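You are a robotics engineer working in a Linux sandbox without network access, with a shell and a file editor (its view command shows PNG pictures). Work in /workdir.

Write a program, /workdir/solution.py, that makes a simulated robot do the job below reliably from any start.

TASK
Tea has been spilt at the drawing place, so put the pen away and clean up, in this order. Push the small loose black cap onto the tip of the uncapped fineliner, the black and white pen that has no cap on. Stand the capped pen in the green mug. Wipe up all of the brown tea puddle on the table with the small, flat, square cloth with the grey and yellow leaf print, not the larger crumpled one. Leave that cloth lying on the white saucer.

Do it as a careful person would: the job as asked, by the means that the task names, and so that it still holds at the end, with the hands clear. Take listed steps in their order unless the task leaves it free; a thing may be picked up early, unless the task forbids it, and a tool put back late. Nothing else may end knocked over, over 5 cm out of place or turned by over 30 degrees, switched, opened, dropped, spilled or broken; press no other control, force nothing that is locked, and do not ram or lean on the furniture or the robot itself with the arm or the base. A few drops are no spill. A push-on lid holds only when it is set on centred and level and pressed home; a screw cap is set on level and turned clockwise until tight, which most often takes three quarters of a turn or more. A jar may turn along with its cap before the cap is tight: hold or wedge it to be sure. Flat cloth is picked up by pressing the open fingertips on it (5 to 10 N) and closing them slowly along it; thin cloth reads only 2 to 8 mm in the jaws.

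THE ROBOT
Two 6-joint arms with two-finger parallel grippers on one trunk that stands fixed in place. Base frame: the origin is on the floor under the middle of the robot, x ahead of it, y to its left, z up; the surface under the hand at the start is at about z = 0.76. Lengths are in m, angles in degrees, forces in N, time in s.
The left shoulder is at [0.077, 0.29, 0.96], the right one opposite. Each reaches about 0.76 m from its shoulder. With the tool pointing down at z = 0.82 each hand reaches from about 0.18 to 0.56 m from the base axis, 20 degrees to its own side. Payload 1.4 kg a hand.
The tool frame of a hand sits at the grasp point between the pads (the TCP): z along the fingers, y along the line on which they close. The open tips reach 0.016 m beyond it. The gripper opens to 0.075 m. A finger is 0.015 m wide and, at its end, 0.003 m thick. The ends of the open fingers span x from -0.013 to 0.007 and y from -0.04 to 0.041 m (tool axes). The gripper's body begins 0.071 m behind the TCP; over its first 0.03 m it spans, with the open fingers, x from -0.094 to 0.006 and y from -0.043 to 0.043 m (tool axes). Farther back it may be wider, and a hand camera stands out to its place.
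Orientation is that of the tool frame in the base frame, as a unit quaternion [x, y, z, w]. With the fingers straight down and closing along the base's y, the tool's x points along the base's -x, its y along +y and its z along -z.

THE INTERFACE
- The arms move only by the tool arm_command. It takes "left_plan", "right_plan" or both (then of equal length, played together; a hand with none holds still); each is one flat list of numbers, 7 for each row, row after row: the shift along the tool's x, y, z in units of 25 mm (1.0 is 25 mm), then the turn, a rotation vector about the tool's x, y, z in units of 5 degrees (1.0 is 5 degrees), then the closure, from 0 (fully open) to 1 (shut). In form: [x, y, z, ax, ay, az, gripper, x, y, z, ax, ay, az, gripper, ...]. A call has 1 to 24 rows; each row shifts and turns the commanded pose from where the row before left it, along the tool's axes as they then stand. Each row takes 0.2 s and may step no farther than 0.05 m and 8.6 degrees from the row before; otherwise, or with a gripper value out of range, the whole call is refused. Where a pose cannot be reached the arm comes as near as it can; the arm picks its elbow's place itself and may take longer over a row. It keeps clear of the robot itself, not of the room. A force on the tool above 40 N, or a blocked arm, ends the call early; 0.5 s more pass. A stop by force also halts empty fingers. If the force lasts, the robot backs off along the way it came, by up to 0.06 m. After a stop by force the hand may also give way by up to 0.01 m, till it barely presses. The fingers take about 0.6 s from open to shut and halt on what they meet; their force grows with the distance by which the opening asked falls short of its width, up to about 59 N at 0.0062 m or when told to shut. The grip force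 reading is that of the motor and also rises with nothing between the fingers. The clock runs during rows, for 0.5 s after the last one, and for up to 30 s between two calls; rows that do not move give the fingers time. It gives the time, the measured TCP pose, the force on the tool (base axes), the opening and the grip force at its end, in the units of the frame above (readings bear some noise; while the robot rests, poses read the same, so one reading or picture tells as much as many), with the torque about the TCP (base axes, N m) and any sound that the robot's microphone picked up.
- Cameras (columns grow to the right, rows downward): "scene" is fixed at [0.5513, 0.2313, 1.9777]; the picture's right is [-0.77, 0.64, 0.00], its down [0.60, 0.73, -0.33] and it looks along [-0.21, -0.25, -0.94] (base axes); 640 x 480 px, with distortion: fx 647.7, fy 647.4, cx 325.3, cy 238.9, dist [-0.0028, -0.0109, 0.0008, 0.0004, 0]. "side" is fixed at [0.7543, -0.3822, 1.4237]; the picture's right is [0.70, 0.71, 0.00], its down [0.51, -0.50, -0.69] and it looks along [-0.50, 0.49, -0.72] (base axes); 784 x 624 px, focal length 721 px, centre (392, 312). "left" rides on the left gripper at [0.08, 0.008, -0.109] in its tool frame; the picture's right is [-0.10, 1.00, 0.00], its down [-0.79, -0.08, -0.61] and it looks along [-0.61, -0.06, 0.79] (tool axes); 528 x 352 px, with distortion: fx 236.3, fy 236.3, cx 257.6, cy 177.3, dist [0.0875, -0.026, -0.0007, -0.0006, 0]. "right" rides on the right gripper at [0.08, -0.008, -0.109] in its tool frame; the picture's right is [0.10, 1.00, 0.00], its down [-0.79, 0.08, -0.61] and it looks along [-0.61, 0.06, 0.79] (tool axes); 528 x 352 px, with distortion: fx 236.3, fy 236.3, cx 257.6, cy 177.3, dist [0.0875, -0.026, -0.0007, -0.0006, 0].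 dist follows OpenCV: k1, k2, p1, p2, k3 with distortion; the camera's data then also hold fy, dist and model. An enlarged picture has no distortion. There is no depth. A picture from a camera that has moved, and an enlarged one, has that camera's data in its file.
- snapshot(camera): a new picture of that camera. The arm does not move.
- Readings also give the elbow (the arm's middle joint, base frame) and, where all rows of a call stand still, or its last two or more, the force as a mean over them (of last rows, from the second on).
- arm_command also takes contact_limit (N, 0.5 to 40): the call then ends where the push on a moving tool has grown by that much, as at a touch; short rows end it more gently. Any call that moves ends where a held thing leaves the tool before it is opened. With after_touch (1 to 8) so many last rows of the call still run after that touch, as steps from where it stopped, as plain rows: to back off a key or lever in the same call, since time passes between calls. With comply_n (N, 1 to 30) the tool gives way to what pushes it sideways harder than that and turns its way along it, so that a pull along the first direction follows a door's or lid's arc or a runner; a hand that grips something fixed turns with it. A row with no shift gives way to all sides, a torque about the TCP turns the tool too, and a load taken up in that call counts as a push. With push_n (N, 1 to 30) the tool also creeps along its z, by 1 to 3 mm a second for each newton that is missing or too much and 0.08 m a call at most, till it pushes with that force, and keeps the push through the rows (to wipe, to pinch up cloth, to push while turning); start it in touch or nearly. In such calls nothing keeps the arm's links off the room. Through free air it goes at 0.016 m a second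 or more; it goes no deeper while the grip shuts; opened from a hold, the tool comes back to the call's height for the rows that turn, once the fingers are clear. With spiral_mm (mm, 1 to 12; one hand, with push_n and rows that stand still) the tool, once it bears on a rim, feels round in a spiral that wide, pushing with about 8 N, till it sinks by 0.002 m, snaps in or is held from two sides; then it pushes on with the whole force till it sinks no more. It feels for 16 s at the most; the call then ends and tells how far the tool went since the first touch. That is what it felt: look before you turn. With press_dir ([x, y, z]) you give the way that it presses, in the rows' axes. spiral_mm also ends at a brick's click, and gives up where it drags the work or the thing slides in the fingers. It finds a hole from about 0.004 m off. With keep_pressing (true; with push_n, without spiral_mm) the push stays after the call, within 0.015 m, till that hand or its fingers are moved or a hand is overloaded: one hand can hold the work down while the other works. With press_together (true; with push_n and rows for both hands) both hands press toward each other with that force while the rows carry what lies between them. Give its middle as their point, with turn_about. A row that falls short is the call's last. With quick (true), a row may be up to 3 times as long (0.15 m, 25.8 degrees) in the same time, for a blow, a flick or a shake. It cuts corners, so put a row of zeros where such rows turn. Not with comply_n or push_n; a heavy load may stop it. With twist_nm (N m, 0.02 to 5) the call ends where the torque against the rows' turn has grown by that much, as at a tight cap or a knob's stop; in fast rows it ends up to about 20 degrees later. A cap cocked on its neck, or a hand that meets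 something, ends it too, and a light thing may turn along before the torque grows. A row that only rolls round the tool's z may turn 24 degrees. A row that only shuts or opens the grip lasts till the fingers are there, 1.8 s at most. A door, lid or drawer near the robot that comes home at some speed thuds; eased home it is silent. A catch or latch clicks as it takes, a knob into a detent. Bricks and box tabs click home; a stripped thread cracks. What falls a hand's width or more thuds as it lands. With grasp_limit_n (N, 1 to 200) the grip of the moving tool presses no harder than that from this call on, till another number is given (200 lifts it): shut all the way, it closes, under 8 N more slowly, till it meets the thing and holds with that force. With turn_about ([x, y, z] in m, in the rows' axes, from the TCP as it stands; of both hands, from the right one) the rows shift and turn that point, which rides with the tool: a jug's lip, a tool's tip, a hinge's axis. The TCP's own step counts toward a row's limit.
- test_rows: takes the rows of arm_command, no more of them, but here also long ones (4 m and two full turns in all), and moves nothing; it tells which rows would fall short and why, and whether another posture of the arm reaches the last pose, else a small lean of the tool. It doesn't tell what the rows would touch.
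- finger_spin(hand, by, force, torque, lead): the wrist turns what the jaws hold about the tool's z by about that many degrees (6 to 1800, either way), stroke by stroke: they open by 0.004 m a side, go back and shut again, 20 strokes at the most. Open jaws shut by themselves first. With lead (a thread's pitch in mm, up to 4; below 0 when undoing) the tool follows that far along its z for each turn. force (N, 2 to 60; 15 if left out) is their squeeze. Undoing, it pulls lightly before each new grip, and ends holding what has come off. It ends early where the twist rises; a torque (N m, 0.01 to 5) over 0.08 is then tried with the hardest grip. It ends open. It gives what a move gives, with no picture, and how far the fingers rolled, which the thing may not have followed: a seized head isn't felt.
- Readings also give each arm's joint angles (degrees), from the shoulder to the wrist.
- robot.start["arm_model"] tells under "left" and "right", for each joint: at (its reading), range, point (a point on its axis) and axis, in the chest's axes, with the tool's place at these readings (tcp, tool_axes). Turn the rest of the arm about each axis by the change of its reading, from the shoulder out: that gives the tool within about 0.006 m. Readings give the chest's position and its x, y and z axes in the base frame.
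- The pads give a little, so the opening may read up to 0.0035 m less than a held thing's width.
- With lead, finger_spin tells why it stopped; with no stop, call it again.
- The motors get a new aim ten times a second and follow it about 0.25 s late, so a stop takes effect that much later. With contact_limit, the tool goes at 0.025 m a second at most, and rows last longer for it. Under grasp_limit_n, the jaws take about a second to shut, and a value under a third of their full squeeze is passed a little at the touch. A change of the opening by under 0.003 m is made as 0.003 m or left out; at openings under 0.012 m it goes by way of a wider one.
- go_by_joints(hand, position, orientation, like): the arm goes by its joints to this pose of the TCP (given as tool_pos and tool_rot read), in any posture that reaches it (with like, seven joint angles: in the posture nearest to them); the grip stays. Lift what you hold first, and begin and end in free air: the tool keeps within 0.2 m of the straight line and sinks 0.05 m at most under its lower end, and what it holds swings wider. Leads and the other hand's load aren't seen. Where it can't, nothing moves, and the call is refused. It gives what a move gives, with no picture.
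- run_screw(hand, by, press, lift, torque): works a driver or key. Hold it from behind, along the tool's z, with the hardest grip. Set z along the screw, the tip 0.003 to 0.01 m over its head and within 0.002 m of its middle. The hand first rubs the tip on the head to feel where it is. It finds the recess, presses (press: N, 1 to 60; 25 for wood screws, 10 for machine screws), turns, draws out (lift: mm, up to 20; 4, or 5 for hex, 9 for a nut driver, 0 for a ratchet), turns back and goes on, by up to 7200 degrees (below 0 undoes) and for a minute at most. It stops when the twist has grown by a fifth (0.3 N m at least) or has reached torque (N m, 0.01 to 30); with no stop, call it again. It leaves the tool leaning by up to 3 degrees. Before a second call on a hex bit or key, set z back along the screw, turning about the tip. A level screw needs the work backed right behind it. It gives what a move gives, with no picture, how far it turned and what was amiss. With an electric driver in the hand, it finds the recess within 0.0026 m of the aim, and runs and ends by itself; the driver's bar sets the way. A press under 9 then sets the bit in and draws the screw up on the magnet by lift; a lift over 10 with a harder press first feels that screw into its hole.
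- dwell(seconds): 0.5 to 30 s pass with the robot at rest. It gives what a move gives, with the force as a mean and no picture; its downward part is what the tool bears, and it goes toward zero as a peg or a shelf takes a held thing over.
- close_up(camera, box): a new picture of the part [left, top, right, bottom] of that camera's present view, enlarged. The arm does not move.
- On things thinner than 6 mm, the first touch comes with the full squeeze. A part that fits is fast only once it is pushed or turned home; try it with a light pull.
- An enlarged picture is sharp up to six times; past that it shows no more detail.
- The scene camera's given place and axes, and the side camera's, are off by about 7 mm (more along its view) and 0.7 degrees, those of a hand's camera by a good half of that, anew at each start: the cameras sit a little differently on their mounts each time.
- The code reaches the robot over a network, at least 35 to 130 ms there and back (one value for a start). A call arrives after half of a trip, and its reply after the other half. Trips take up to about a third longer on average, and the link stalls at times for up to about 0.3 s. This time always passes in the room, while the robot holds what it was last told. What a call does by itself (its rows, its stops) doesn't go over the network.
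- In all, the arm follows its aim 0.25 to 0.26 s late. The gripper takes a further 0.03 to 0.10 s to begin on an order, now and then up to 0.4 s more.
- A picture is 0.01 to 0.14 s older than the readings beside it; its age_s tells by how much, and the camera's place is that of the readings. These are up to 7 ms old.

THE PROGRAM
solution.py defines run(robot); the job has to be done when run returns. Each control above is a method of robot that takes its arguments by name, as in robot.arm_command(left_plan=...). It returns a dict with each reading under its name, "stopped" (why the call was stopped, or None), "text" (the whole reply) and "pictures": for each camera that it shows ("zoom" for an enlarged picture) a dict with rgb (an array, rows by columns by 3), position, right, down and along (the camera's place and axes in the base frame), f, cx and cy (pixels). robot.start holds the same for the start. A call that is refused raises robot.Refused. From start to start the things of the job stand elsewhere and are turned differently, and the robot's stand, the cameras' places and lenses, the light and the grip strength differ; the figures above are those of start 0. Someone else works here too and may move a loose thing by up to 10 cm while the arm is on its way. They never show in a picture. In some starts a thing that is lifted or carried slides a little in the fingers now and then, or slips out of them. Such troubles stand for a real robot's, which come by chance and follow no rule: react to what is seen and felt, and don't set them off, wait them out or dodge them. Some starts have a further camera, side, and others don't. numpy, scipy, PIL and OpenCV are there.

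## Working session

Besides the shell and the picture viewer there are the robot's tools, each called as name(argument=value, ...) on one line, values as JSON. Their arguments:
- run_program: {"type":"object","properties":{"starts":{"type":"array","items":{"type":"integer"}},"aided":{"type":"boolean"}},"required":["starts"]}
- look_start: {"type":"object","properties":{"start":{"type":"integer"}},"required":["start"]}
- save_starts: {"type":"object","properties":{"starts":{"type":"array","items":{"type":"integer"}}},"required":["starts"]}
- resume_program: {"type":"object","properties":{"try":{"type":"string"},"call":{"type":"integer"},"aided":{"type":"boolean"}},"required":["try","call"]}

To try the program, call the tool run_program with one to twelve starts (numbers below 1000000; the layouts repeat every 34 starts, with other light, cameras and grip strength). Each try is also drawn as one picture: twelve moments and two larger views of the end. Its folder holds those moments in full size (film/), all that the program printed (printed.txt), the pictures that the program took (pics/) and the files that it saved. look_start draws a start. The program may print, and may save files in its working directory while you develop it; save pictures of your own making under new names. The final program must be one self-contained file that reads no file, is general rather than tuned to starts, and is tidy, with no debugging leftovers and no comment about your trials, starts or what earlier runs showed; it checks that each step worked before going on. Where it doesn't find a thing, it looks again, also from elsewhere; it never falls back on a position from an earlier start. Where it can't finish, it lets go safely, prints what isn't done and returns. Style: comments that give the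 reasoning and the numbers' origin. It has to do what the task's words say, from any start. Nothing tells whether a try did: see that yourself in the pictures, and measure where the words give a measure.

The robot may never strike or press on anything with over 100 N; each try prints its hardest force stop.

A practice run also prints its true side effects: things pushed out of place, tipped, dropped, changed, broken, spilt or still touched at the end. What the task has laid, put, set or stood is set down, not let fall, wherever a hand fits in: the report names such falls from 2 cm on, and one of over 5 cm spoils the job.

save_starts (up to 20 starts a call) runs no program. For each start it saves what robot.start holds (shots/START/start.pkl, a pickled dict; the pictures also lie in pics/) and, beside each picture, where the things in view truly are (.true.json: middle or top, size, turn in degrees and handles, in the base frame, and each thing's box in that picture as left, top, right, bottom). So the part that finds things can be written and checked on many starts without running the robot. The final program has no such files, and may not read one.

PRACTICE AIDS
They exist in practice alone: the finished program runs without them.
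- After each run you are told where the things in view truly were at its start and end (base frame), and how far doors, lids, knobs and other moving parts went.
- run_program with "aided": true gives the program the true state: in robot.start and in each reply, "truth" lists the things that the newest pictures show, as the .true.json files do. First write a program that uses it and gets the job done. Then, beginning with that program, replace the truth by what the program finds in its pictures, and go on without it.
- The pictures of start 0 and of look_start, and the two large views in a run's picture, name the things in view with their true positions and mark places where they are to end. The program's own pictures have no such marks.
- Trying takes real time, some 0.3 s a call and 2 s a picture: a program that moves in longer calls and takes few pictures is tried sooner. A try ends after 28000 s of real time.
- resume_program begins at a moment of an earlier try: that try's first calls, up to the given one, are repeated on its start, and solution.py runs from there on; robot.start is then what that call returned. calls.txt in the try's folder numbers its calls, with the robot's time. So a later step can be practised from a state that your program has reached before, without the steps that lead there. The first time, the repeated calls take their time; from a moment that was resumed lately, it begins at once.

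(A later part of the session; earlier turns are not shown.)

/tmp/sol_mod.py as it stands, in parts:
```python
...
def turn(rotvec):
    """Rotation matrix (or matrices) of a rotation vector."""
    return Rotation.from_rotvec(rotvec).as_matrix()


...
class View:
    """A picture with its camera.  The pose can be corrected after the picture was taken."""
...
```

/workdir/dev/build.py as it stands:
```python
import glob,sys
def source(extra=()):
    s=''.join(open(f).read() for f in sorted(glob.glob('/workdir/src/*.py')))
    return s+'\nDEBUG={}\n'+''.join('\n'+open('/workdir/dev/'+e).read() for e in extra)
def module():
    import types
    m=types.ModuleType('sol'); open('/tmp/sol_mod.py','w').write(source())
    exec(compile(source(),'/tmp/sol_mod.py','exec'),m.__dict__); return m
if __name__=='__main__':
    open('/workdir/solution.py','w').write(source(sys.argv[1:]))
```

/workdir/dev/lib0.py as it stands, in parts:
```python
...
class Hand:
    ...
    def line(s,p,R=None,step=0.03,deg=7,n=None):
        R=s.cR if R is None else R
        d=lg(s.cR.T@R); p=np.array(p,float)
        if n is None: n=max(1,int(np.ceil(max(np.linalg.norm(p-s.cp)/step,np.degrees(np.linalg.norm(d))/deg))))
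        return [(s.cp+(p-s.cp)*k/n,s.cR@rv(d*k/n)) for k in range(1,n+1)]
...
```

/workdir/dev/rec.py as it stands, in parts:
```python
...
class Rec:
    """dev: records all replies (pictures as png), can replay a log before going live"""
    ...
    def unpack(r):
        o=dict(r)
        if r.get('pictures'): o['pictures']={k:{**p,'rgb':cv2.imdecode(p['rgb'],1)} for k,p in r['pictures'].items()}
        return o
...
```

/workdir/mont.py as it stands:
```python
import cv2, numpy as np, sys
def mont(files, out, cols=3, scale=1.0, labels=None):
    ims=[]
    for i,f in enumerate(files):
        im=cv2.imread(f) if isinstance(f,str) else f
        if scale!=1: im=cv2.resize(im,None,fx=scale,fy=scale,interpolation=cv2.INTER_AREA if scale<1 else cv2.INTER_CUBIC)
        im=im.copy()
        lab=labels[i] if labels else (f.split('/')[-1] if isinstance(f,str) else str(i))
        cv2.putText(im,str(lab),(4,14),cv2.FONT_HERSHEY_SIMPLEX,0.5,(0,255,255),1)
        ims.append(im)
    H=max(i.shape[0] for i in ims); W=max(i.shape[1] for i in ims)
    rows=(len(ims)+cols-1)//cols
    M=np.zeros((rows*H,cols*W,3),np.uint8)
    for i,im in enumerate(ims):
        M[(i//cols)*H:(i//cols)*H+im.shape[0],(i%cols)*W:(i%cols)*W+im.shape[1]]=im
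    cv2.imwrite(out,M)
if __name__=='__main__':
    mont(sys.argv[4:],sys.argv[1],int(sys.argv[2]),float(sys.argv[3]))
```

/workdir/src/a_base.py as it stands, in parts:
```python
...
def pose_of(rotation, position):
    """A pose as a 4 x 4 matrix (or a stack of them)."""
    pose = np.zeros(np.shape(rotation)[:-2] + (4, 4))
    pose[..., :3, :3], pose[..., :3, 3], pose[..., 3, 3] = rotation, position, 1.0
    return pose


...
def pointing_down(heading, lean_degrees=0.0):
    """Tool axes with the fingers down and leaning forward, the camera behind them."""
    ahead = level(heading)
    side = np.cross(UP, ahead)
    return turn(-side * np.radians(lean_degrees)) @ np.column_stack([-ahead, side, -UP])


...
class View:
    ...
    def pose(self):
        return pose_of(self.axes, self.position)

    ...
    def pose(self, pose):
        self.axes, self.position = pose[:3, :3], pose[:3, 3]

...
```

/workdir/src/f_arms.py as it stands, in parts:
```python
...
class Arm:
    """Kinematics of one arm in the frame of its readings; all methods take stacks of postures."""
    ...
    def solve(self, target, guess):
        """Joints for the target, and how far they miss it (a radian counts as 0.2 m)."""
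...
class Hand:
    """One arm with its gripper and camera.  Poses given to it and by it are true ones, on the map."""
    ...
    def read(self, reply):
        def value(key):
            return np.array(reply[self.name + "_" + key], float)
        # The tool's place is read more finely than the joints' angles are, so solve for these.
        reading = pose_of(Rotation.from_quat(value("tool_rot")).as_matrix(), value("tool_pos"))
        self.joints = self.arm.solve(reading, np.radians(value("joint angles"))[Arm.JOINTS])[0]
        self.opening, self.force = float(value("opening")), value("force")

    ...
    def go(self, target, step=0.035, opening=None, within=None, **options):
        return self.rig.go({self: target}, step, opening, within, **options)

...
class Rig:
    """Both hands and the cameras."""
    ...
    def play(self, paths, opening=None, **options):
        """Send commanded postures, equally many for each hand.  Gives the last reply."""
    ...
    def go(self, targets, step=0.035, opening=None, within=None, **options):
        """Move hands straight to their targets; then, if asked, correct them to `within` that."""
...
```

run_program(starts=[0,5,11,15], aided=true)

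```text
start 0: the program ran to its end; ended at 109 s after 106 calls; force stops 0; side effects: none; picture: runs/008_start0/film.png
truly, at the start (base frame, m): 0.5 mm fineliner pen middle [0.416, 0.084, 0.765], turned -99.0 degrees; mug top [0.477, -0.18, 0.767], turned -2.0 degrees; leaf print cloth middle [0.442, 0.163, 0.763], its own corners [[0.397, 0.215, 0.762], [0.392, 0.205, 0.766], [0.488, 0.206, 0.766], [0.493, 0.204, 0.762]], 55% lying open; saucer middle [0.321, -0.177, 0.769], turned -165.0 degrees; mug middle [0.495, -0.181, 0.807], turned -2.0 degrees; pen cap middle [0.339, 0.0, 0.779], turned -90.0 degrees; pressed cranesbill middle [0.343, 0.276, 0.773], turned -90.0 degrees; pressed rock rose middle [0.323, 0.306, 0.773], turned -90.0 degrees; pressed flowering sprig middle [0.443, 0.288, 0.773], turned -90.0 degrees; pressed dandelion leaf middle [0.371, 0.335, 0.773], turned -90.0 degrees; magnifying glass middle [0.4, -0.429, 0.764], turned -90.0 degrees; flower press board middle [0.396, 0.331, 0.766], turned -91.0 degrees; blotting board middle [0.404, 0.338, 0.772], turned -90.0 degrees; round glass cup middle [0.557, 0.214, 0.794], turned -48.0 degrees; pressed seed head middle [0.344, 0.395, 0.773], turned -90.0 degrees; lemongrass bunch middle [0.592, 0.149, 0.875], turned -90.0 degrees
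truly, at the end (base frame, m): 0.5 mm fineliner pen middle [0.416, 0.084, 0.765], turned -99.0 degrees; mug top [0.477, -0.18, 0.767], turned -2.0 degrees; leaf print cloth middle [0.442, 0.163, 0.763], its own corners [[0.397, 0.215, 0.762], [0.392, 0.205, 0.766], [0.488, 0.206, 0.766], [0.493, 0.204, 0.762]], 55% lying open; saucer middle [0.321, -0.177, 0.769], turned -165.0 degrees; pressed seed head middle [0.344, 0.395, 0.773], turned -90.0 degrees; mobile phone middle [0.397, 0.503, 0.764], turned -89.0 degrees; pressed dandelion middle [0.397, 0.407, 0.773], turned -90.0 degrees; 0.3 mm fineliner pen middle [0.415, 0.59, 0.765], turned -101.0 degrees; pressed rock rose middle [0.323, 0.306, 0.773], turned -90.0 degrees; magnifying glass middle [0.45, 0.558, 0.764], turned -5.0 degrees; magnifying glass middle [0.4, -0.429, 0.764], turned -90.0 degrees; pressed dandelion leaf middle [0.371, 0.335, 0.773], turned -90.0 degrees; pencil middle [0.441, 0.596, 0.764], turned 79.0 degrees; blotting board middle [0.404, 0.338, 0.772], turned -90.0 degrees; flower press board middle [0.396, 0.331, 0.766], turned -91.0 degrees; pen cap middle [0.471, 0.579, 0.766], turned -101.0 degrees
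truly, parts that move: phone side button slides from 0 (shut) to 1 (open) mm: -0 at the start, -0 to -0 on the way, -0 at the end
/workdir/runs/008_start0 True True
[5 3s] survey [1189  918] 0.831985624
[12 13s] calls 6 left [0.3 0.1 0.3]
[13 13s] left True (375, 538) surprise [-5.7 10.1 -2.6] [ 1.  -0.3 -0.3] cpu 1.0
[20 19s] calls 6 left [ 1.4 -0.7  0.4]
[21 19s] left True (322, 437) surprise [1.1 0.3 0.3] [ 0.  -0.1  0.1] cpu 0.9
[27 26s] calls 6 left [1.4 0.4 0.1]
[28 26s] left True (204, 327) surprise [-1.9  1.5 -1.7] [ 0.2  0.3 -0.1] cpu 0.8
[35 32s] calls 6 left [ 0.8  1.5 -1.3]
[36 32s] left True (291, 484) surprise [ 1.3  0.1 -1.3] [ 0.3  0.  -0.1] cpu 1.0
[42 39s] calls 6 left [ 1.4 -2.6  3.2]
[43 39s] left True (349, 525) surprise [ 1.3 -1.9  0.2] [-0.1  0.4 -0.2] cpu 1.0
[45 44s] calls 2 left [-0.5  0.1  0.3]
[46 44s] left True (353, 460) surprise [-3.7 -2.7  0.5] [0.  0.  0.1] cpu 1.0
[52 51s] calls 6 left [-0.1  1.  -0.7]
[53 51s] left True (369, 527) surprise [-0.8  0.6 -0.1] [0.2 0.1 0.2] cpu 1.1
[62 65s] calls 6 left [ 0.6  0.  -0.5]
[63 65s] right True (410, 557) surprise [-4.8  5.   3.1] [ 3.6 -1.9  0.8] cpu 0.9
[67 69s] calls 3 left [-0.3 -0.3 -0.2]
[68 69s] right True (310, 390) surprise [-0.6 -0.4 -0.2] [ 0.2  0.  -0. ] cpu 0.8
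[74 75s] calls 6 left [-1.  -0.1 -0.9]
[75 75s] right True (198, 255) surprise [-1.7 -0.4  0.9] [-0.1 -0.1  0.4] cpu 0.7
[82 82s] calls 6 left [-0.1 -0.1  0.2]
[83 82s] right True (205, 289) surprise [ 0.8  0.3 -0.3] [-0.4  0.2  0. ] cpu 0.9
[89 88s] calls 6 left [1.2 0.  3.5]
[90 88s] right True (219, 316) surprise [0.3 0.4 1.5] [-0.1 -0.2  0.1] cpu 0.8
[96 96s] calls 6 left [-1.1 -0.3  0.9]
[97 96s] right True (299, 439) surprise [-3.  -0.5  0.5] [-0.  -0.2  0.1] cpu 1.0
[103 103s] calls 6 left [1.1 0.7 0.9]
[104 103s] right True (427, 573) surprise [-0.3  0.2 -0.4] [-0.   0.2 -0. ] cpu 1.0

start 5: the program ran to its end; ended at 21 s after 23 calls; force stops 0; side effects: press board is still touched; picture: runs/008_start5/film.png
truly, at the start (base frame, m): 0.5 mm fineliner pen middle [0.416, 0.084, 0.765], turned -99.0 degrees; leaf print cloth middle [0.442, 0.163, 0.763], its own corners [[0.397, 0.215, 0.762], [0.392, 0.205, 0.766], [0.488, 0.206, 0.766], [0.493, 0.204, 0.762]], 55% lying open; saucer middle [0.343, -0.222, 0.769], turned 88.0 degrees; mobile phone middle [0.397, 0.503, 0.764], turned -89.0 degrees; pressed seed head middle [0.344, 0.395, 0.773], turned -90.0 degrees; pressed dandelion middle [0.397, 0.407, 0.773], turned -90.0 degrees; mug middle [0.498, -0.236, 0.807], turned 109.0 degrees; magnifying glass middle [0.45, 0.558, 0.764], turned -5.0 degrees; 0.3 mm fineliner pen middle [0.415, 0.59, 0.765], turned -101.0 degrees; pressed dandelion leaf middle [0.371, 0.335, 0.773], turned -90.0 degrees; pencil middle [0.441, 0.596, 0.764], turned 79.0 degrees; pressed daisy middle [0.473, 0.384, 0.774], turned -90.0 degrees; blotting board middle [0.404, 0.338, 0.772], turned -90.0 degrees; pen cap middle [0.471, 0.579,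 0.766], turned -101.0 degrees; pen cap middle [0.339, 0.0, 0.779], turned -90.0 degrees; flower press board middle [0.396, 0.331, 0.766], turned -91.0 degrees
truly, at the end (base frame, m): 0.5 mm fineliner pen middle [0.416, 0.084, 0.765], turned -99.0 degrees; mug top [0.504, -0.253, 0.767], turned 109.0 degrees; leaf print cloth middle [0.442, 0.163, 0.763], its own corners [[0.397, 0.215, 0.762], [0.392, 0.205, 0.766], [0.488, 0.206, 0.766], [0.493, 0.204, 0.762]], 55% lying open; saucer middle [0.343, -0.222, 0.769], turned 88.0 degrees; pressed seed head middle [0.336, 0.384, 0.773], turned -86.0 degrees; pressed dandelion middle [0.388, 0.399, 0.773], turned -86.0 degrees; mobile phone middle [0.397, 0.503, 0.764], turned -89.0 degrees; pressed rock rose middle [0.32, 0.292, 0.773], turned -85.0 degrees; pressed dandelion leaf middle [0.366, 0.325, 0.773], turned -86.0 degrees; flower press board middle [0.391, 0.325, 0.766], turned -88.0 degrees; blotting board middle [0.399, 0.329, 0.772], turned -86.0 degrees; 0.3 mm fineliner pen middle [0.415, 0.59, 0.765], turned -101.0 degrees; magnifying glass middle [0.45, 0.558, 0.764], turned -5.0 degrees; pressed daisy middle [0.464, 0.38, 0.774], turned -86.0 degrees; pressed cranesbill middle [0.343, 0.264, 0.773], turned -85.0 degrees; pencil middle [0.441, 0.596, 0.764], turned 79.0 degrees
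/workdir/runs/008_start5 True True
[8 3s] survey [ 737 1014] 0.9515286879999999
[15 14s] calls 6 left [45.7 29.2 20.9]
[16 14s] left False None surprise [0. 0. 0.] [0. 0. 0.] cpu 0.2
Traceback (most recent call last):
  File "solution.py", line 872, in run
    try: experiment(rec)
         ~~~~~~~~~~^^^^^
  File "solution.py", line 895, in experiment
    h.go(T,within=0.0007); note('calls',robot.n-n,'left',(twist(h.arm.pose(h.joints),h.arm.pose(g))[:3]*1000).round(1))
    ~~~~^^^^^^^^^^^^^^^^^
  File "solution.py", line 672, in go
    return self.rig.go({self: target}, step, opening, within, **options)
           ~~~~~~~~~~~^^^^^^^^^^^^^^^^^^^^^^^^^^^^^^^^^^^^^^^^^^^^^^^^^^
  File "solution.py", line 741, in go
    reply = self.play(off)
  File "solution.py", line 697, in play
    reply = self.robot.arm_command(**plans, **options)
  File "solution.py", line 859, in call
    else: r=getattr(s.r,name)(**kw)
            ~~~~~~~~~~~~~~~~~^^^^^^
Refused: row 1 steps farther than a row can; nothing moved

start 11: the program ran to its end; ended at 15 s after 16 calls; force stops 0; side effects: none; picture: runs/008_start11/film.png
truly, at the start (base frame, m): 0.5 mm fineliner pen middle [0.416, 0.034, 0.765], turned -99.0 degrees; mug top [0.479, -0.3, 0.767], turned -65.0 degrees; leaf print cloth middle [0.442, 0.113, 0.763], its own corners [[0.397, 0.165, 0.762], [0.392, 0.155, 0.766], [0.488, 0.156, 0.766], [0.493, 0.154, 0.762]], 55% lying open; saucer middle [0.321, -0.204, 0.769], turned -121.0 degrees; pen cap middle [0.339, -0.05, 0.779], turned -90.0 degrees; pressed cranesbill middle [0.343, 0.226, 0.773], turned -90.0 degrees; pressed rock rose middle [0.323, 0.256, 0.773], turned -90.0 degrees; mug middle [0.486, -0.316, 0.807], turned -65.0 degrees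; pressed flowering sprig middle [0.443, 0.238, 0.773], turned -90.0 degrees; pressed dandelion leaf middle [0.371, 0.285, 0.773], turned -90.0 degrees; flower press board middle [0.396, 0.281, 0.766], turned -91.0 degrees; blotting board middle [0.404, 0.288, 0.772], turned -90.0 degrees; round glass cup middle [0.557, 0.164, 0.794], turned -48.0 degrees; lemongrass bunch middle [0.592, 0.099, 0.875], turned -90.0 degrees; magnifying glass middle [0.4, -0.479, 0.764], turned -90.0 degrees; pressed seed head middle [0.344, 0.345, 0.773], turned -90.0 degrees
truly, at the end (base frame, m): 0.5 mm fineliner pen middle [0.416, 0.034, 0.765], turned -99.0 degrees; mug top [0.479, -0.3, 0.767], turned -65.0 degrees; leaf print cloth middle [0.442, 0.113, 0.763], its own corners [[0.397, 0.165, 0.762], [0.392, 0.155, 0.766], [0.488, 0.156, 0.766], [0.493, 0.154, 0.762]], 55% lying open; saucer middle [0.321, -0.204, 0.769], turned -121.0 degrees; pressed seed head middle [0.344, 0.345, 0.773], turned -90.0 degrees; pressed rock rose middle [0.323, 0.256, 0.773], turned -90.0 degrees; mobile phone middle [0.397, 0.453, 0.764], turned -89.0 degrees; pressed dandelion middle [0.397, 0.357, 0.773], turned -90.0 degrees; pressed dandelion leaf middle [0.371, 0.285, 0.773], turned -90.0 degrees; flower press board middle [0.396, 0.281, 0.766], turned -91.0 degrees; blotting board middle [0.404, 0.288, 0.772], turned -90.0 degrees; pressed cranesbill middle [0.343, 0.226, 0.773], turned -90.0 degrees; 0.3 mm fineliner pen middle [0.415, 0.54, 0.765], turned -101.0 degrees; magnifying glass middle [0.45, 0.508, 0.764], turned -5.0 degrees; pressed daisy middle [0.473, 0.334, 0.774], turned -90.0 degrees; pencil middle [0.441, 0.546, 0.764], turned 79.0 degrees
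truly, parts that move: phone side button slides from 0 (shut) to 1 (open) mm: -0 at the start, -0 to -0 on the way, -0 at the end
/workdir/runs/008_start11 True True
[6 3s] survey [1011  643] 0.6903376890000001
[13 15s] calls 6 left [295.2 156.5 123.6]
[14 15s] left False None surprise [0. 0. 0.] [0. 0. 0.] cpu 0.2
Traceback (most recent call last):
  File "solution.py", line 872, in run
    try: experiment(rec)
         ~~~~~~~~~~^^^^^
  File "solution.py", line 895, in experiment
    h.go(T,within=0.0007); note('calls',robot.n-n,'left',(twist(h.arm.pose(h.joints),h.arm.pose(g))[:3]*1000).round(1))
    ~~~~^^^^^^^^^^^^^^^^^
  File "solution.py", line 672, in go
    return self.rig.go({self: target}, step, opening, within, **options)
           ~~~~~~~~~~~^^^^^^^^^^^^^^^^^^^^^^^^^^^^^^^^^^^^^^^^^^^^^^^^^^
  File "solution.py", line 727, in go
    reply = self.play({hand: hand.led(line) for hand, line in lines.items()}, opening, **options)
  File "solution.py", line 697, in play
    reply = self.robot.arm_command(**plans, **options)
  File "solution.py", line 859, in call
    else: r=getattr(s.r,name)(**kw)
            ~~~~~~~~~~~~~~~~~^^^^^^
Refused: row 1 steps farther than a row can; nothing moved

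start 15: the program ran to its end; ended at 104 s after 107 calls; force stops 0; side effects: none; picture: runs/008_start15/film.png
truly, at the start (base frame, m): 0.5 mm fineliner pen middle [0.366, 0.134, 0.765], turned -99.0 degrees; mug top [0.458, -0.233, 0.767], turned 95.0 degrees; leaf print cloth middle [0.392, 0.213, 0.763], its own corners [[0.347, 0.265, 0.762], [0.342, 0.255, 0.766], [0.438, 0.256, 0.766], [0.443, 0.254, 0.762]], 55% lying open; saucer middle [0.317, -0.129, 0.769], turned -176.0 degrees; pen cap middle [0.289, 0.05, 0.779], turned -90.0 degrees; mug middle [0.456, -0.215, 0.807], turned 95.0 degrees; round glass cup middle [0.507, 0.264, 0.794], turned -48.0 degrees; pressed cranesbill middle [0.293, 0.326, 0.773], turned -90.0 degrees; lemongrass bunch middle [0.542, 0.199, 0.875], turned -90.0 degrees; pressed flowering sprig middle [0.393, 0.338, 0.773], turned -90.0 degrees; pressed rock rose middle [0.273, 0.356, 0.773], turned -90.0 degrees; lemongrass vase middle [0.572, 0.172, 0.796], turned -90.0 degrees; flower press board middle [0.346, 0.381, 0.766], turned -91.0 degrees; pressed dandelion leaf middle [0.321, 0.385, 0.773], turned -90.0 degrees; blotting board middle [0.354, 0.388, 0.772], turned -90.0 degrees; magnifying glass middle [0.35, -0.379, 0.764], turned -90.0 degrees
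truly, at the end (base frame, m): 0.5 mm fineliner pen middle [0.366, 0.134, 0.765], turned -99.0 degrees; mug top [0.458, -0.233, 0.767], turned 95.0 degrees; leaf print cloth middle [0.392, 0.213, 0.763], its own corners [[0.347, 0.265, 0.762], [0.342, 0.255, 0.766], [0.438, 0.256, 0.766], [0.443, 0.254, 0.762]], 55% lying open; saucer middle [0.317, -0.129, 0.769], turned -176.0 degrees; pressed seed head middle [0.294, 0.445, 0.773], turned -90.0 degrees; pressed dandelion middle [0.348, 0.457, 0.773], turned -90.0 degrees; mobile phone middle [0.347, 0.553, 0.764], turned -89.0 degrees; pressed rock rose middle [0.273, 0.356, 0.773], turned -90.0 degrees; pressed dandelion leaf middle [0.321, 0.385, 0.773], turned -90.0 degrees; blotting board middle [0.354, 0.388, 0.772], turned -90.0 degrees; flower press board middle [0.346, 0.381, 0.766], turned -91.0 degrees; magnifying glass middle [0.35, -0.379, 0.764], turned -90.0 degrees; pressed cranesbill middle [0.293, 0.326, 0.773], turned -90.0 degrees; 0.3 mm fineliner pen middle [0.365, 0.64, 0.765], turned -101.0 degrees; pencil middle [0.439, -0.55, 0.764], turned -90.0 degrees; magnifying glass middle [0.4, 0.608, 0.764], turned -5.0 degrees
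truly, parts that move: phone side button slides from 0 (shut) to 1 (open) mm: -0 at the start, -0 to -0 on the way, -0 at the end
/workdir/runs/008_start15 True True
[6 3s] survey [1200  770] 0.821696579
[13 12s] calls 6 left [-0.5  0.1  0.6]
[14 12s] left True (330, 486) surprise [11.  13.3 -4.4] [ 1.6 -1.5  0.7] cpu 0.9
[21 18s] calls 6 left [-1.3 -0.1 -2.9]
[22 18s] left True (257, 406) surprise [ 0.4 -0.3 -0.6] [0.  0.  0.2] cpu 0.8
[28 24s] calls 6 left [ 0.6 -1.1  0.9]
[29 24s] left True (181, 285) surprise [0.2 0.7 1.8] [-0.1  0.  -0.2] cpu 0.8
[32 27s] calls 2 left [-0.5  0.1 -0.1]
[33 27s] left True (315, 480) surprise [-0.7 -0.9  0.7] [0.1 0.3 0. ] cpu 1.0
[39 33s] calls 6 left [ 0.2 -0.6 -0.5]
[40 33s] left True (455, 597) surprise [-1.4 -3.4  0.2] [-0.1 -0.1 -0.2] cpu 1.0
[43 39s] calls 3 left [ 0.5 -0.  -0.4]
[44 39s] left True (241, 427) surprise [-0.5  6.4 -0.9] [-0.7  0.3  0.1] cpu 1.0
[50 46s] calls 6 left [-0.3  0.3 -0.3]
[51 46s] left True (349, 528) surprise [-0.3 -0.8 -0.7] [ 0.2 -0.1  0. ] cpu 1.1
[60 59s] calls 6 left [ 0.1 -0.2  1.4]
[61 59s] right True (499, 661) surprise [3.7 5.6 2.2] [-2.1 -0.3 -1.1] cpu 1.0
[68 65s] calls 6 left [-0.8 -0.2 -2.9]
[69 65s] right True (342, 446) surprise [-1.1  0.4  0.7] [-0.1  0.1  0.2] cpu 0.8
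[75 71s] calls 6 left [0.5 0.2 1. ]
[76 71s] right True (190, 273) surprise [-1.1 -1.8 -1.8] [-0.2  0.2 -0.1] cpu 0.8
[83 78s] calls 6 left [-1.   0.4  1. ]
[84 78s] right True (179, 290) surprise [-0.9 -1.9 -2. ] [-0.2  0.   0.1] cpu 0.9
[90 84s] calls 6 left [ 1.8 -0.4  1.1]
[91 84s] right True (179, 328) surprise [ 3.  -4.6  0.9] [-0.  -0.1 -0.2] cpu 0.9
[97 92s] calls 6 left [1.5 0.5 0.2]
[98 92s] right True (378, 534) surprise [ 0.6  4.1 -0.7] [-0.   0.3 -0.3] cpu 1.1
[104 98s] calls 6 left [-0.6 -0.5 -3. ]
[105 98s] right True (477, 666) surprise [-0.4 -0.3  0.5] [-0.1 -0.   0.1] cpu 1.0
```

```bash
cd /workdir && cat > dev/off.py <<'E'
import sys,pickle,os,glob,json,time
sys.path.insert(0,'/workdir/dev'); sys.path.insert(0,'/workdir')
import build, numpy as np, cv2
from mont import mont
import types
src=build.source(['rec.py']); open('/tmp/sol_mod.py','w').write(src)
exec(compile(src,'/tmp/sol_mod.py','exec'),globals())
def load(run): return pickle.load(open(f'/workdir/runs/{run}/log.pkl','rb'))
def views(log): return [(e['n'],e['kw'].get('camera'),e['name'],View(list(Rec.unpack(e['r'])['pictures'].values())[0])) for e in log[1:] if e['r'].get('pictures')]
def bgr(v): return np.ascontiguousarray(np.clip(v.rgb if hasattr(v,'rgb') else v,0,255).astype(np.uint8)[:,:,::-1])
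def joint_log(log,name):
    """commanded and read joints per arm_command"""
    rec=Rec(None,log,0); h=Hand(types.SimpleNamespace(robot=rec),name); C=h.arm.pose(h.joints); out=[]
    for e in log[1:]:
        if e['name']=='arm_command':
            for r in np.reshape(e['kw'].get(name+'_plan',[]),(-1,7)): C=C@pose_of(turn(np.radians(r[3:6]*5)),r[:3]*0.025)
            h.read(e['r']); out.append((e['n'],len(e['kw'].get(name+'_plan',[]))//7,h.arm.solve(C,h.joints)[0],h.joints.copy(),e))
    return out,h
E
python3 - <<'E'
exec(open('/workdir/dev/off.py').read())
np.set_printoptions(precision=2,suppress=True,linewidth=200,sign=' ',floatmode='fixed')
out,h=joint_log(load('008_start15'),'right'); pc=pq=None
for n,k,c,q,e in out:
    if k and pc is not None and 54<n<92: print(n,'%2d'%k,'dc',np.degrees(c-pc),'dq',np.degrees(q-pq),'lag',np.degrees(c-q))
    pc,pq=c,q
E
```

```text
55  8 dc [ 35.89  41.90 -50.91   9.81  -0.40  20.89] dq [ 35.75  42.37 -51.30   9.22  -0.10  20.81] lag [ 0.24  0.60 -0.42  0.52 -0.09  0.38]
56  1 dc [ 0.00  0.00 -0.00  0.12  0.00 -0.00] dq [ 0.03 -0.00 -0.08 -0.01  0.07  0.03] lag [ 0.20  0.60 -0.34  0.65 -0.16  0.35]
57  1 dc [-0.47 -0.00  0.84  0.13 -0.00 -0.00] dq [-0.26  0.40 -0.17  0.84 -0.12 -0.13] lag [-0.01  0.20  0.67 -0.06 -0.04  0.48]
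58  1 dc [ 0.40 -1.08  0.31 -0.95  0.37  0.13] dq [ 0.24 -0.06  0.06 -0.28  0.37  0.24] lag [ 0.16 -0.82  0.92 -0.73 -0.04  0.36]
59  1 dc [-0.00 -0.36  0.25 -0.43 -0.52 -0.74] dq [-0.01  0.05 -0.15 -0.28 -0.29 -0.25] lag [ 0.17 -1.23  1.32 -0.88 -0.28 -0.13]
60  1 dc [-0.00 -0.41  0.40 -0.15 -0.00  0.52] dq [ 0.00 -0.17  0.33 -0.15 -0.00  0.11] lag [ 0.16 -1.47  1.39 -0.88 -0.28  0.29]
63  2 dc [ -1.10  -1.28  14.33 -14.08  -1.68  -2.34] dq [ -0.66  -1.76  15.19 -14.68  -1.64  -1.79] lag [-0.28 -0.99  0.53 -0.28 -0.32 -0.26]
64  1 dc [-0.00 -0.37 -0.00  0.70 -0.00  0.61] dq [-0.09 -0.62  0.35  0.68 -0.02  0.25] lag [-0.19 -0.73  0.17 -0.26 -0.30  0.11]
65  1 dc [ 0.47  1.45 -0.84 -0.60 -0.00 -0.52] dq [ 0.26  0.03 -0.47 -0.45 -0.04 -0.07] lag [ 0.02  0.69 -0.19 -0.41 -0.26 -0.35]
66  1 dc [-0.41  0.22  0.72 -0.11  0.61 -0.09] dq [-0.23  0.06  0.52 -0.67  0.06 -0.23] lag [-0.15  0.85  0.00  0.16  0.29 -0.21]
67  1 dc [ 0.00  0.16 -0.72  0.71  0.00  0.61] dq [ 0.04  0.22 -0.12  0.59  0.34  0.14] lag [-0.18  0.79 -0.59  0.28 -0.05  0.27]
68  1 dc [-0.00 -1.32 -0.23  0.00 -0.53 -0.00] dq [-0.05  0.18 -1.29  0.99 -0.34 -0.04] lag [-0.14 -0.70  0.46 -0.72 -0.23  0.31]
70  3 dc [  4.28  -7.62  22.77 -27.57   9.01   3.34] dq [  3.84  -7.35  22.25 -27.46   8.56   3.55] lag [ 0.30 -0.97  0.98 -0.83  0.21  0.10]
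71  1 dc [ 0.00 -0.35  0.50 -0.43 -0.61 -0.61] dq [ 0.26 -0.44  0.85 -0.72 -0.18 -0.22] lag [ 0.05 -0.89  0.64 -0.54 -0.22 -0.29]
72  1 dc [-0.47  1.44 -1.34  1.13 -0.00 -0.00] dq [-0.34 -0.00 -0.24  0.63 -0.10 -0.06] lag [-0.09  0.55 -0.46 -0.04 -0.12 -0.23]
73  1 dc [ 0.41  0.08 -0.11 -0.60  0.52  0.00] dq [ 0.32  0.19 -0.50 -0.42  0.22 -0.11] lag [-0.00  0.45 -0.07 -0.22  0.19 -0.12]
74  1 dc [-0.40 -1.01  0.83  0.60 -0.52  0.53] dq [-0.24  0.01  0.35  0.30 -0.13  0.17] lag [-0.16 -0.58  0.41  0.08 -0.21  0.23]
75  1 dc [-0.00 -0.12 -0.00 -0.60 -0.00 -0.00] dq [ 0.04 -0.02  0.13 -0.26 -0.00  0.03] lag [-0.21 -0.67  0.28 -0.25 -0.21  0.20]
78  4 dc [  2.39   1.36 -15.10   7.90  -3.07 -18.80] dq [  1.81   0.08 -14.39   7.15  -2.92 -18.33] lag [ 0.37  0.61 -0.43  0.50 -0.35 -0.28]
79  1 dc [ 0.10  0.00 -0.00  0.10  0.00  0.61] dq [ 0.29 -0.00 -0.08  0.16  0.20  0.26] lag [ 0.18  0.61 -0.35  0.44 -0.55  0.08]
80  1 dc [-0.57 -0.00  0.84 -0.00 -0.20 -0.53] dq [-0.25  0.08  0.52  0.18 -0.36 -0.38] lag [-0.15  0.53 -0.04  0.26 -0.40 -0.07]
81  1 dc [-0.00 -1.09 -0.72 -0.80  0.82  0.52] dq [-0.03 -0.09 -0.38 -0.33  0.26  0.12] lag [-0.12 -0.46 -0.38 -0.21  0.16  0.34]
82  1 dc [ 0.41  0.00 -0.00  0.60 -0.52  0.07] dq [ 0.26  0.06 -0.13  0.28 -0.03  0.27] lag [ 0.03 -0.52 -0.25  0.11 -0.34  0.14]
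83  1 dc [-0.40 -0.00  0.73 -0.60 -0.07 -0.60] dq [-0.33 -0.11  0.48 -0.70 -0.17 -0.20] lag [-0.05 -0.41 -0.00  0.20 -0.25 -0.26]
85  3 dc [ -7.44 -11.00  16.68 -16.48  -8.65 -20.51] dq [ -7.33 -10.78  16.35 -16.11  -8.40 -20.40] lag [-0.16 -0.63  0.33 -0.17 -0.50 -0.37]
86  1 dc [ 0.47 -0.00 -0.84  0.70 -0.15 -0.00] dq [ 0.22 -0.02 -0.05  0.29 -0.05 -0.15] lag [ 0.09 -0.61 -0.47  0.25 -0.59 -0.22]
87  1 dc [-0.41  0.00 -0.11  0.00 -0.09  0.61] dq [-0.23 -0.07  0.11 -0.17 -0.38  0.10] lag [-0.08 -0.54 -0.69  0.42 -0.30  0.29]
88  1 dc [ 0.41  1.08 -0.22  0.12  0.85  0.00] dq [ 0.29  0.10 -0.86  0.69  0.62  0.02] lag [ 0.03  0.44 -0.05 -0.15 -0.06  0.28]
89  1 dc [-0.41  0.00  1.05 -0.72 -0.53 -0.00] dq [-0.27 -0.09  0.93 -0.90 -0.28  0.08] lag [-0.11  0.54  0.06  0.03 -0.31  0.20]
90  1 dc [ 0.40  0.07 -0.72  0.60 -0.00 -0.52] dq [ 0.29  0.10 -0.14  0.36 -0.05 -0.08] lag [ 0.01  0.52 -0.51  0.26 -0.26 -0.25]
```

```bash
cd /workdir && cat > dev/e4.py <<'E'
def experiment(robot):
    rig=Rig(robot); L,R=rig.hands
    rig.go({L:pose_of(pointing_down(np.radians(-15),15),[0.4,0.2,0.9]),R:pose_of(pointing_down(np.radians(15),15),[0.4,-0.2,0.92])})
    for j in (1,2,3,0):
        for sg,n in ((1,8),(-1,14),(1,7)):
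            for k in range(n):
                d=np.zeros(6); d[j]=sg*np.radians(0.15)
                rig.play({L:(L.command+d)[None],R:(R.command+d)[None]})
    for k in range(3):
        r=robot.dwell(seconds=1.0); L.read(r);R.read(r); rig.play({L:L.command[None],R:R.command[None]})
E
python3 dev/build.py rec.py e4.py
```

```text
(no output)
```

run_program(starts=[0], aided=true)

```text
start 0: the program ran to its end; ended at 105 s after 123 calls; force stops 0; side effects: none; picture: runs/009_start0/film.png
truly, at the start (base frame, m): 0.5 mm fineliner pen middle [0.416, 0.084, 0.765], turned -99.0 degrees; mug top [0.477, -0.18, 0.767], turned -2.0 degrees; leaf print cloth middle [0.442, 0.163, 0.763], its own corners [[0.397, 0.215, 0.762], [0.392, 0.205, 0.766], [0.488, 0.206, 0.766], [0.493, 0.204, 0.762]], 55% lying open; saucer middle [0.321, -0.177, 0.769], turned -165.0 degrees; mug middle [0.495, -0.181, 0.807], turned -2.0 degrees; pen cap middle [0.339, 0.0, 0.779], turned -90.0 degrees; pressed cranesbill middle [0.343, 0.276, 0.773], turned -90.0 degrees; pressed rock rose middle [0.323, 0.306, 0.773], turned -90.0 degrees; pressed flowering sprig middle [0.443, 0.288, 0.773], turned -90.0 degrees; pressed dandelion leaf middle [0.371, 0.335, 0.773], turned -90.0 degrees; magnifying glass middle [0.4, -0.429, 0.764], turned -90.0 degrees; flower press board middle [0.396, 0.331, 0.766], turned -91.0 degrees; blotting board middle [0.404, 0.338, 0.772], turned -90.0 degrees; round glass cup middle [0.557, 0.214, 0.794], turned -48.0 degrees; pressed seed head middle [0.344, 0.395, 0.773], turned -90.0 degrees; lemongrass bunch middle [0.592, 0.149, 0.875], turned -90.0 degrees
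truly, at the end (base frame, m): 0.5 mm fineliner pen middle [0.416, 0.084, 0.765], turned -99.0 degrees; mug top [0.477, -0.18, 0.767], turned -2.0 degrees; leaf print cloth middle [0.442, 0.163, 0.763], its own corners [[0.397, 0.215, 0.762], [0.392, 0.205, 0.766], [0.488, 0.206, 0.766], [0.493, 0.204, 0.762]], 55% lying open; saucer middle [0.321, -0.177, 0.769], turned -165.0 degrees; pressed cranesbill middle [0.343, 0.276, 0.773], turned -90.0 degrees; mug middle [0.495, -0.181, 0.807], turned -2.0 degrees; pressed flowering sprig middle [0.443, 0.288, 0.773], turned -90.0 degrees; pressed rock rose middle [0.323, 0.306, 0.773], turned -90.0 degrees; flower press board middle [0.396, 0.331, 0.766], turned -91.0 degrees; pressed dandelion leaf middle [0.371, 0.335, 0.773], turned -90.0 degrees; blotting board middle [0.404, 0.338, 0.772], turned -90.0 degrees; round glass cup middle [0.557, 0.214, 0.794], turned -48.0 degrees; pressed seed head middle [0.344, 0.395, 0.773], turned -90.0 degrees; pressed daisy middle [0.473, 0.384, 0.774], turned -90.0 degrees; pressed dandelion middle [0.397, 0.407, 0.773], turned -90.0 degrees; pen cap middle [0.339, 0.0, 0.779], turned -90.0 degrees
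```

```bash
cd /workdir && python3 -c "import matplotlib; print(matplotlib.__version__)"; cat > dev/plot.py <<'E'
import numpy as np, cv2
COL=[(255,80,0),(0,140,255),(0,160,0),(0,0,220),(180,0,180),(60,60,60),(200,200,0)]
def plot(series,title='',size=(520,260),xs=None,lim=None):
    W,H=size; im=np.full((H,W,3),255,np.uint8)
    lo,hi=lim or (min(np.nanmin(s) for s in series),max(np.nanmax(s) for s in series)); hi+=1e-9
    for t in np.linspace(lo,hi,5):
        y=int(H-15-(t-lo)/(hi-lo)*(H-35)); cv2.line(im,(40,y),(W,y),(220,220,220)); cv2.putText(im,'%.2f'%t,(0,y+4),0,0.35,(0,0,0))
    for k,s in enumerate(series):
        x=np.arange(len(s)) if xs is None else np.asarray(xs); x=45+(x-x.min())/(np.ptp(x)+1e-9)*(W-50)
        P=np.c_[x,H-15-(np.asarray(s)-lo)/(hi-lo)*(H-35)].astype(np.int32)
        cv2.polylines(im,[P],False,COL[k%7],1,cv2.LINE_AA)
        for p in P: cv2.circle(im,tuple(map(int,p)),1,COL[k%7],-1)
    cv2.putText(im,title,(60,12),0,0.45,(0,0,0)); return im
E
python3 - <<'E'
exec(open('/workdir/dev/off.py').read())
from plot import plot
ims=[]
log=load(sorted(os.listdir('runs'))[-1])
for nm in ('left','right'):
  out,h=joint_log(log,nm)
  C=np.degrees([o[2] for o in out]);Q=np.degrees([o[3] for o in out]);Rq=np.array([o[4]['r'][nm+'_joint angles'] for o in out])[:,Arm.JOINTS]
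  for j in range(4): ims.append(plot([C[:,j]-C[0,j],Q[:,j]-C[0,j],Rq[:,j]-C[0,j]],f'{nm} j{j}',(760,230)))
mont([ims[i+4*k] for i in range(4) for k in range(2)],'v/a.png',2,labels=['']*8)
E
```

```text
Traceback (most recent call last):
  File "<string>", line 1, in <module>
    import matplotlib; print(matplotlib.__version__)
    ^^^^^^^^^^^^^^^^^
ModuleNotFoundError: No module named 'matplotlib'
```

View /workdir/v/a.png

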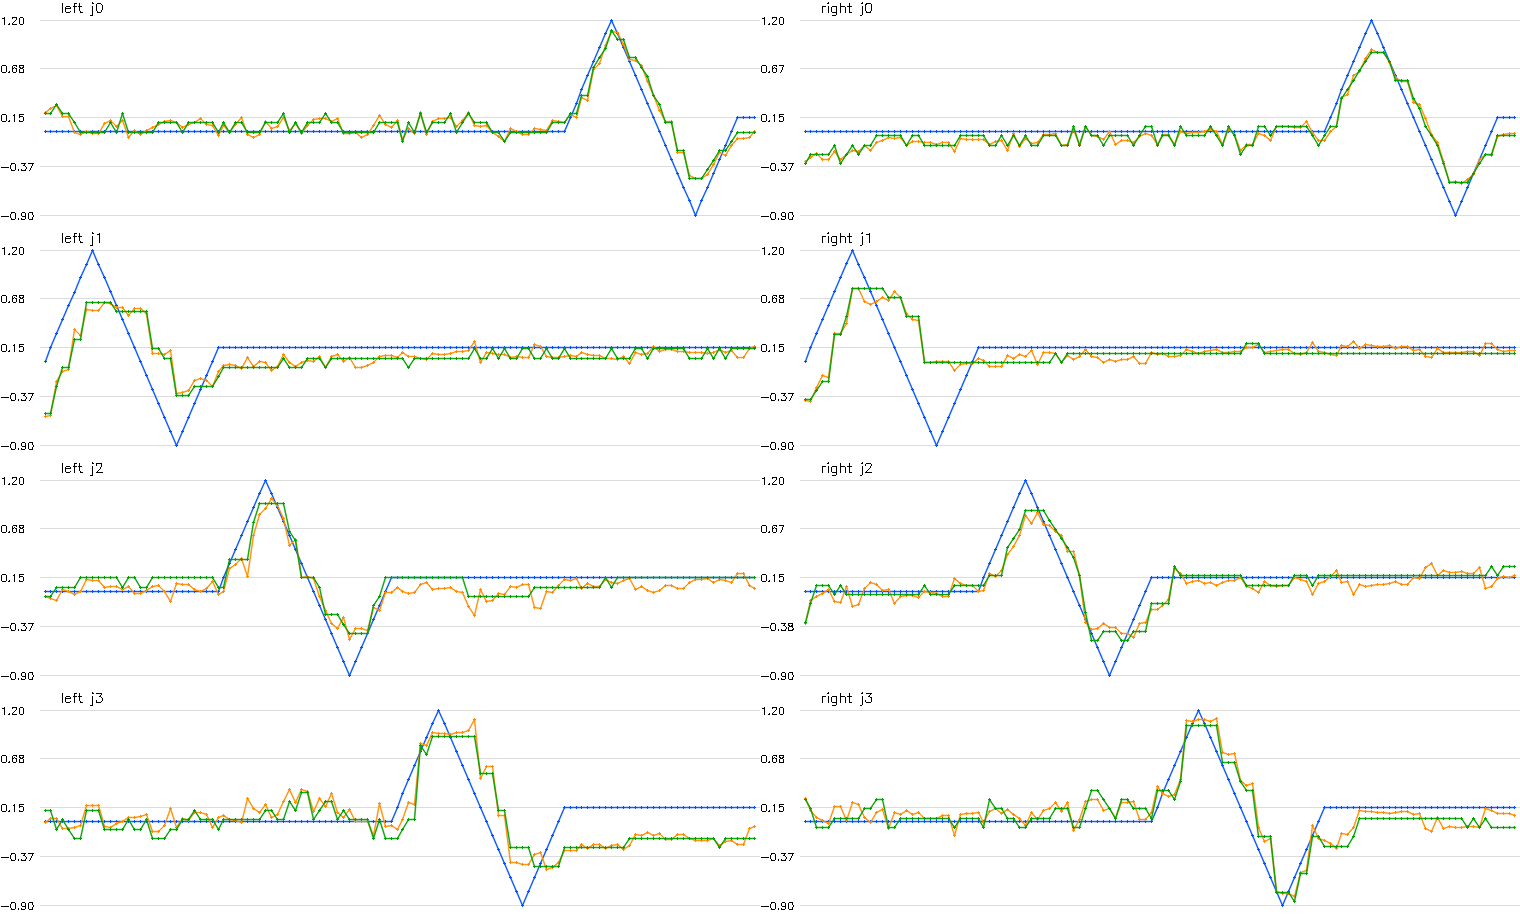

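```bash
cd /workdir && python3 - <<'E'
exec(open('/workdir/dev/off.py').read())
np.set_printoptions(precision=2,suppress=True,linewidth=200,sign=' ',floatmode='fixed')
X=[];Y=[];DC=[];Big=[]
for run in ('008_start0','008_start15','009_start0'):
  log=load(run)
  for nm in ('left','right'):
    out,h=joint_log(log,nm)
    for a,b in zip(out,out[1:]):
        if b[1]==1: X.append(b[2]-a[3]);Y.append(b[3]-a[3]);DC.append(b[2]-a[2])
        elif b[1]>1: Big.append(np.where(np.abs(b[3]-a[3])>0.03,(b[2]-b[3])*np.sign(b[3]-a[3]),np.nan))
X,Y,DC=np.degrees(X),np.degrees(Y),np.degrees(DC)
print('big lag',np.degrees(np.nanmean(Big,0)),np.degrees(np.nanstd(Big,0)))
for j in range(6):
    x,y=np.abs(X[:,j]),Y[:,j]*np.sign(X[:,j]); s=''
    for lo,hi in zip([0,.1,.2,.3,.4,.5,.6,.8,1.0],[.1,.2,.3,.4,.5,.6,.8,1.0,2]):
        k=(x>=lo)&(x<hi)
        if k.sum()>2: s+=' %.2f:%5.2f~%.2f(%d)'%(x[k].mean(),y[k].mean(),y[k].std(),k.sum())
    print(j,s)
print(np.corrcoef(Y[np.abs(DC[:,1:]).max(1)<0.01].T))
E
```

```text
big lag [ 0.17  0.59  0.37  0.18  0.21  0.28] [ 0.17  0.59  0.66  0.39  0.23  0.17]
0  0.05: 0.00~0.07(111) 0.14: 0.05~0.07(83) 0.25: 0.11~0.11(62) 0.34: 0.18~0.11(76) 0.44: 0.19~0.10(27) 0.53: 0.26~0.05(5)
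1  0.05: 0.00~0.05(125) 0.14: 0.01~0.06(59) 0.23: 0.04~0.05(14) 0.37: 0.00~0.06(4) 0.46: 0.03~0.11(17) 0.55: 0.04~0.11(30) 0.70: 0.06~0.11(67) 0.87: 0.21~0.21(21) 1.26: 0.36~0.27(26)
2  0.05: 0.01~0.06(127) 0.14: 0.05~0.08(62) 0.25: 0.11~0.13(18) 0.35: 0.04~0.19(21) 0.45: 0.11~0.24(26) 0.54: 0.17~0.17(33) 0.69: 0.34~0.24(30) 0.90: 0.59~0.39(16) 1.42: 0.63~0.44(28)
3  0.05: 0.02~0.09(97) 0.15: 0.04~0.12(37) 0.24: 0.06~0.17(46) 0.36: 0.11~0.20(49) 0.45: 0.20~0.23(37) 0.55: 0.36~0.24(29) 0.67: 0.42~0.27(37) 0.90: 0.52~0.21(20) 1.21: 0.68~0.40(12)
4  0.05:-0.00~0.06(162) 0.13: 0.04~0.07(64) 0.24: 0.08~0.10(22) 0.35: 0.12~0.13(48) 0.45: 0.20~0.15(44) 0.56: 0.27~0.17(13) 0.66: 0.38~0.20(11)
5  0.05: 0.01~0.06(145) 0.13: 0.02~0.05(75) 0.25: 0.04~0.07(42) 0.36: 0.14~0.12(43) 0.44: 0.18~0.11(35) 0.54: 0.29~0.19(15) 0.65: 0.33~0.14(8)
[[ 1.00  0.16 -0.21  0.25  0.26  0.01]
 [ 0.16  1.00 -0.87  0.55  0.25  0.13]
 [-0.21 -0.87  1.00 -0.75 -0.24 -0.13]
 [ 0.25  0.55 -0.75  1.00  0.01  0.10]
 [ 0.26  0.25 -0.24  0.01  1.00  0.34]
 [ 0.01  0.13 -0.13  0.10  0.34  1.00]]
```

```bash
cd /workdir && python3 - <<'E'
exec(open('/workdir/dev/off.py').read())
ims=[]
for run in ('008_start0','008_start15'):
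    V=[v for n,c,nm,v in views(load(run)) if nm=='close_up' and c!='scene']
    for v in (V[0],V[2]):
        im=bgr(v); im=(255*(im/255.)**0.6).astype(np.uint8); ims.append(im)
mont(ims,'v/a.png',2,1.4)
E
```

```text
(no output)
```

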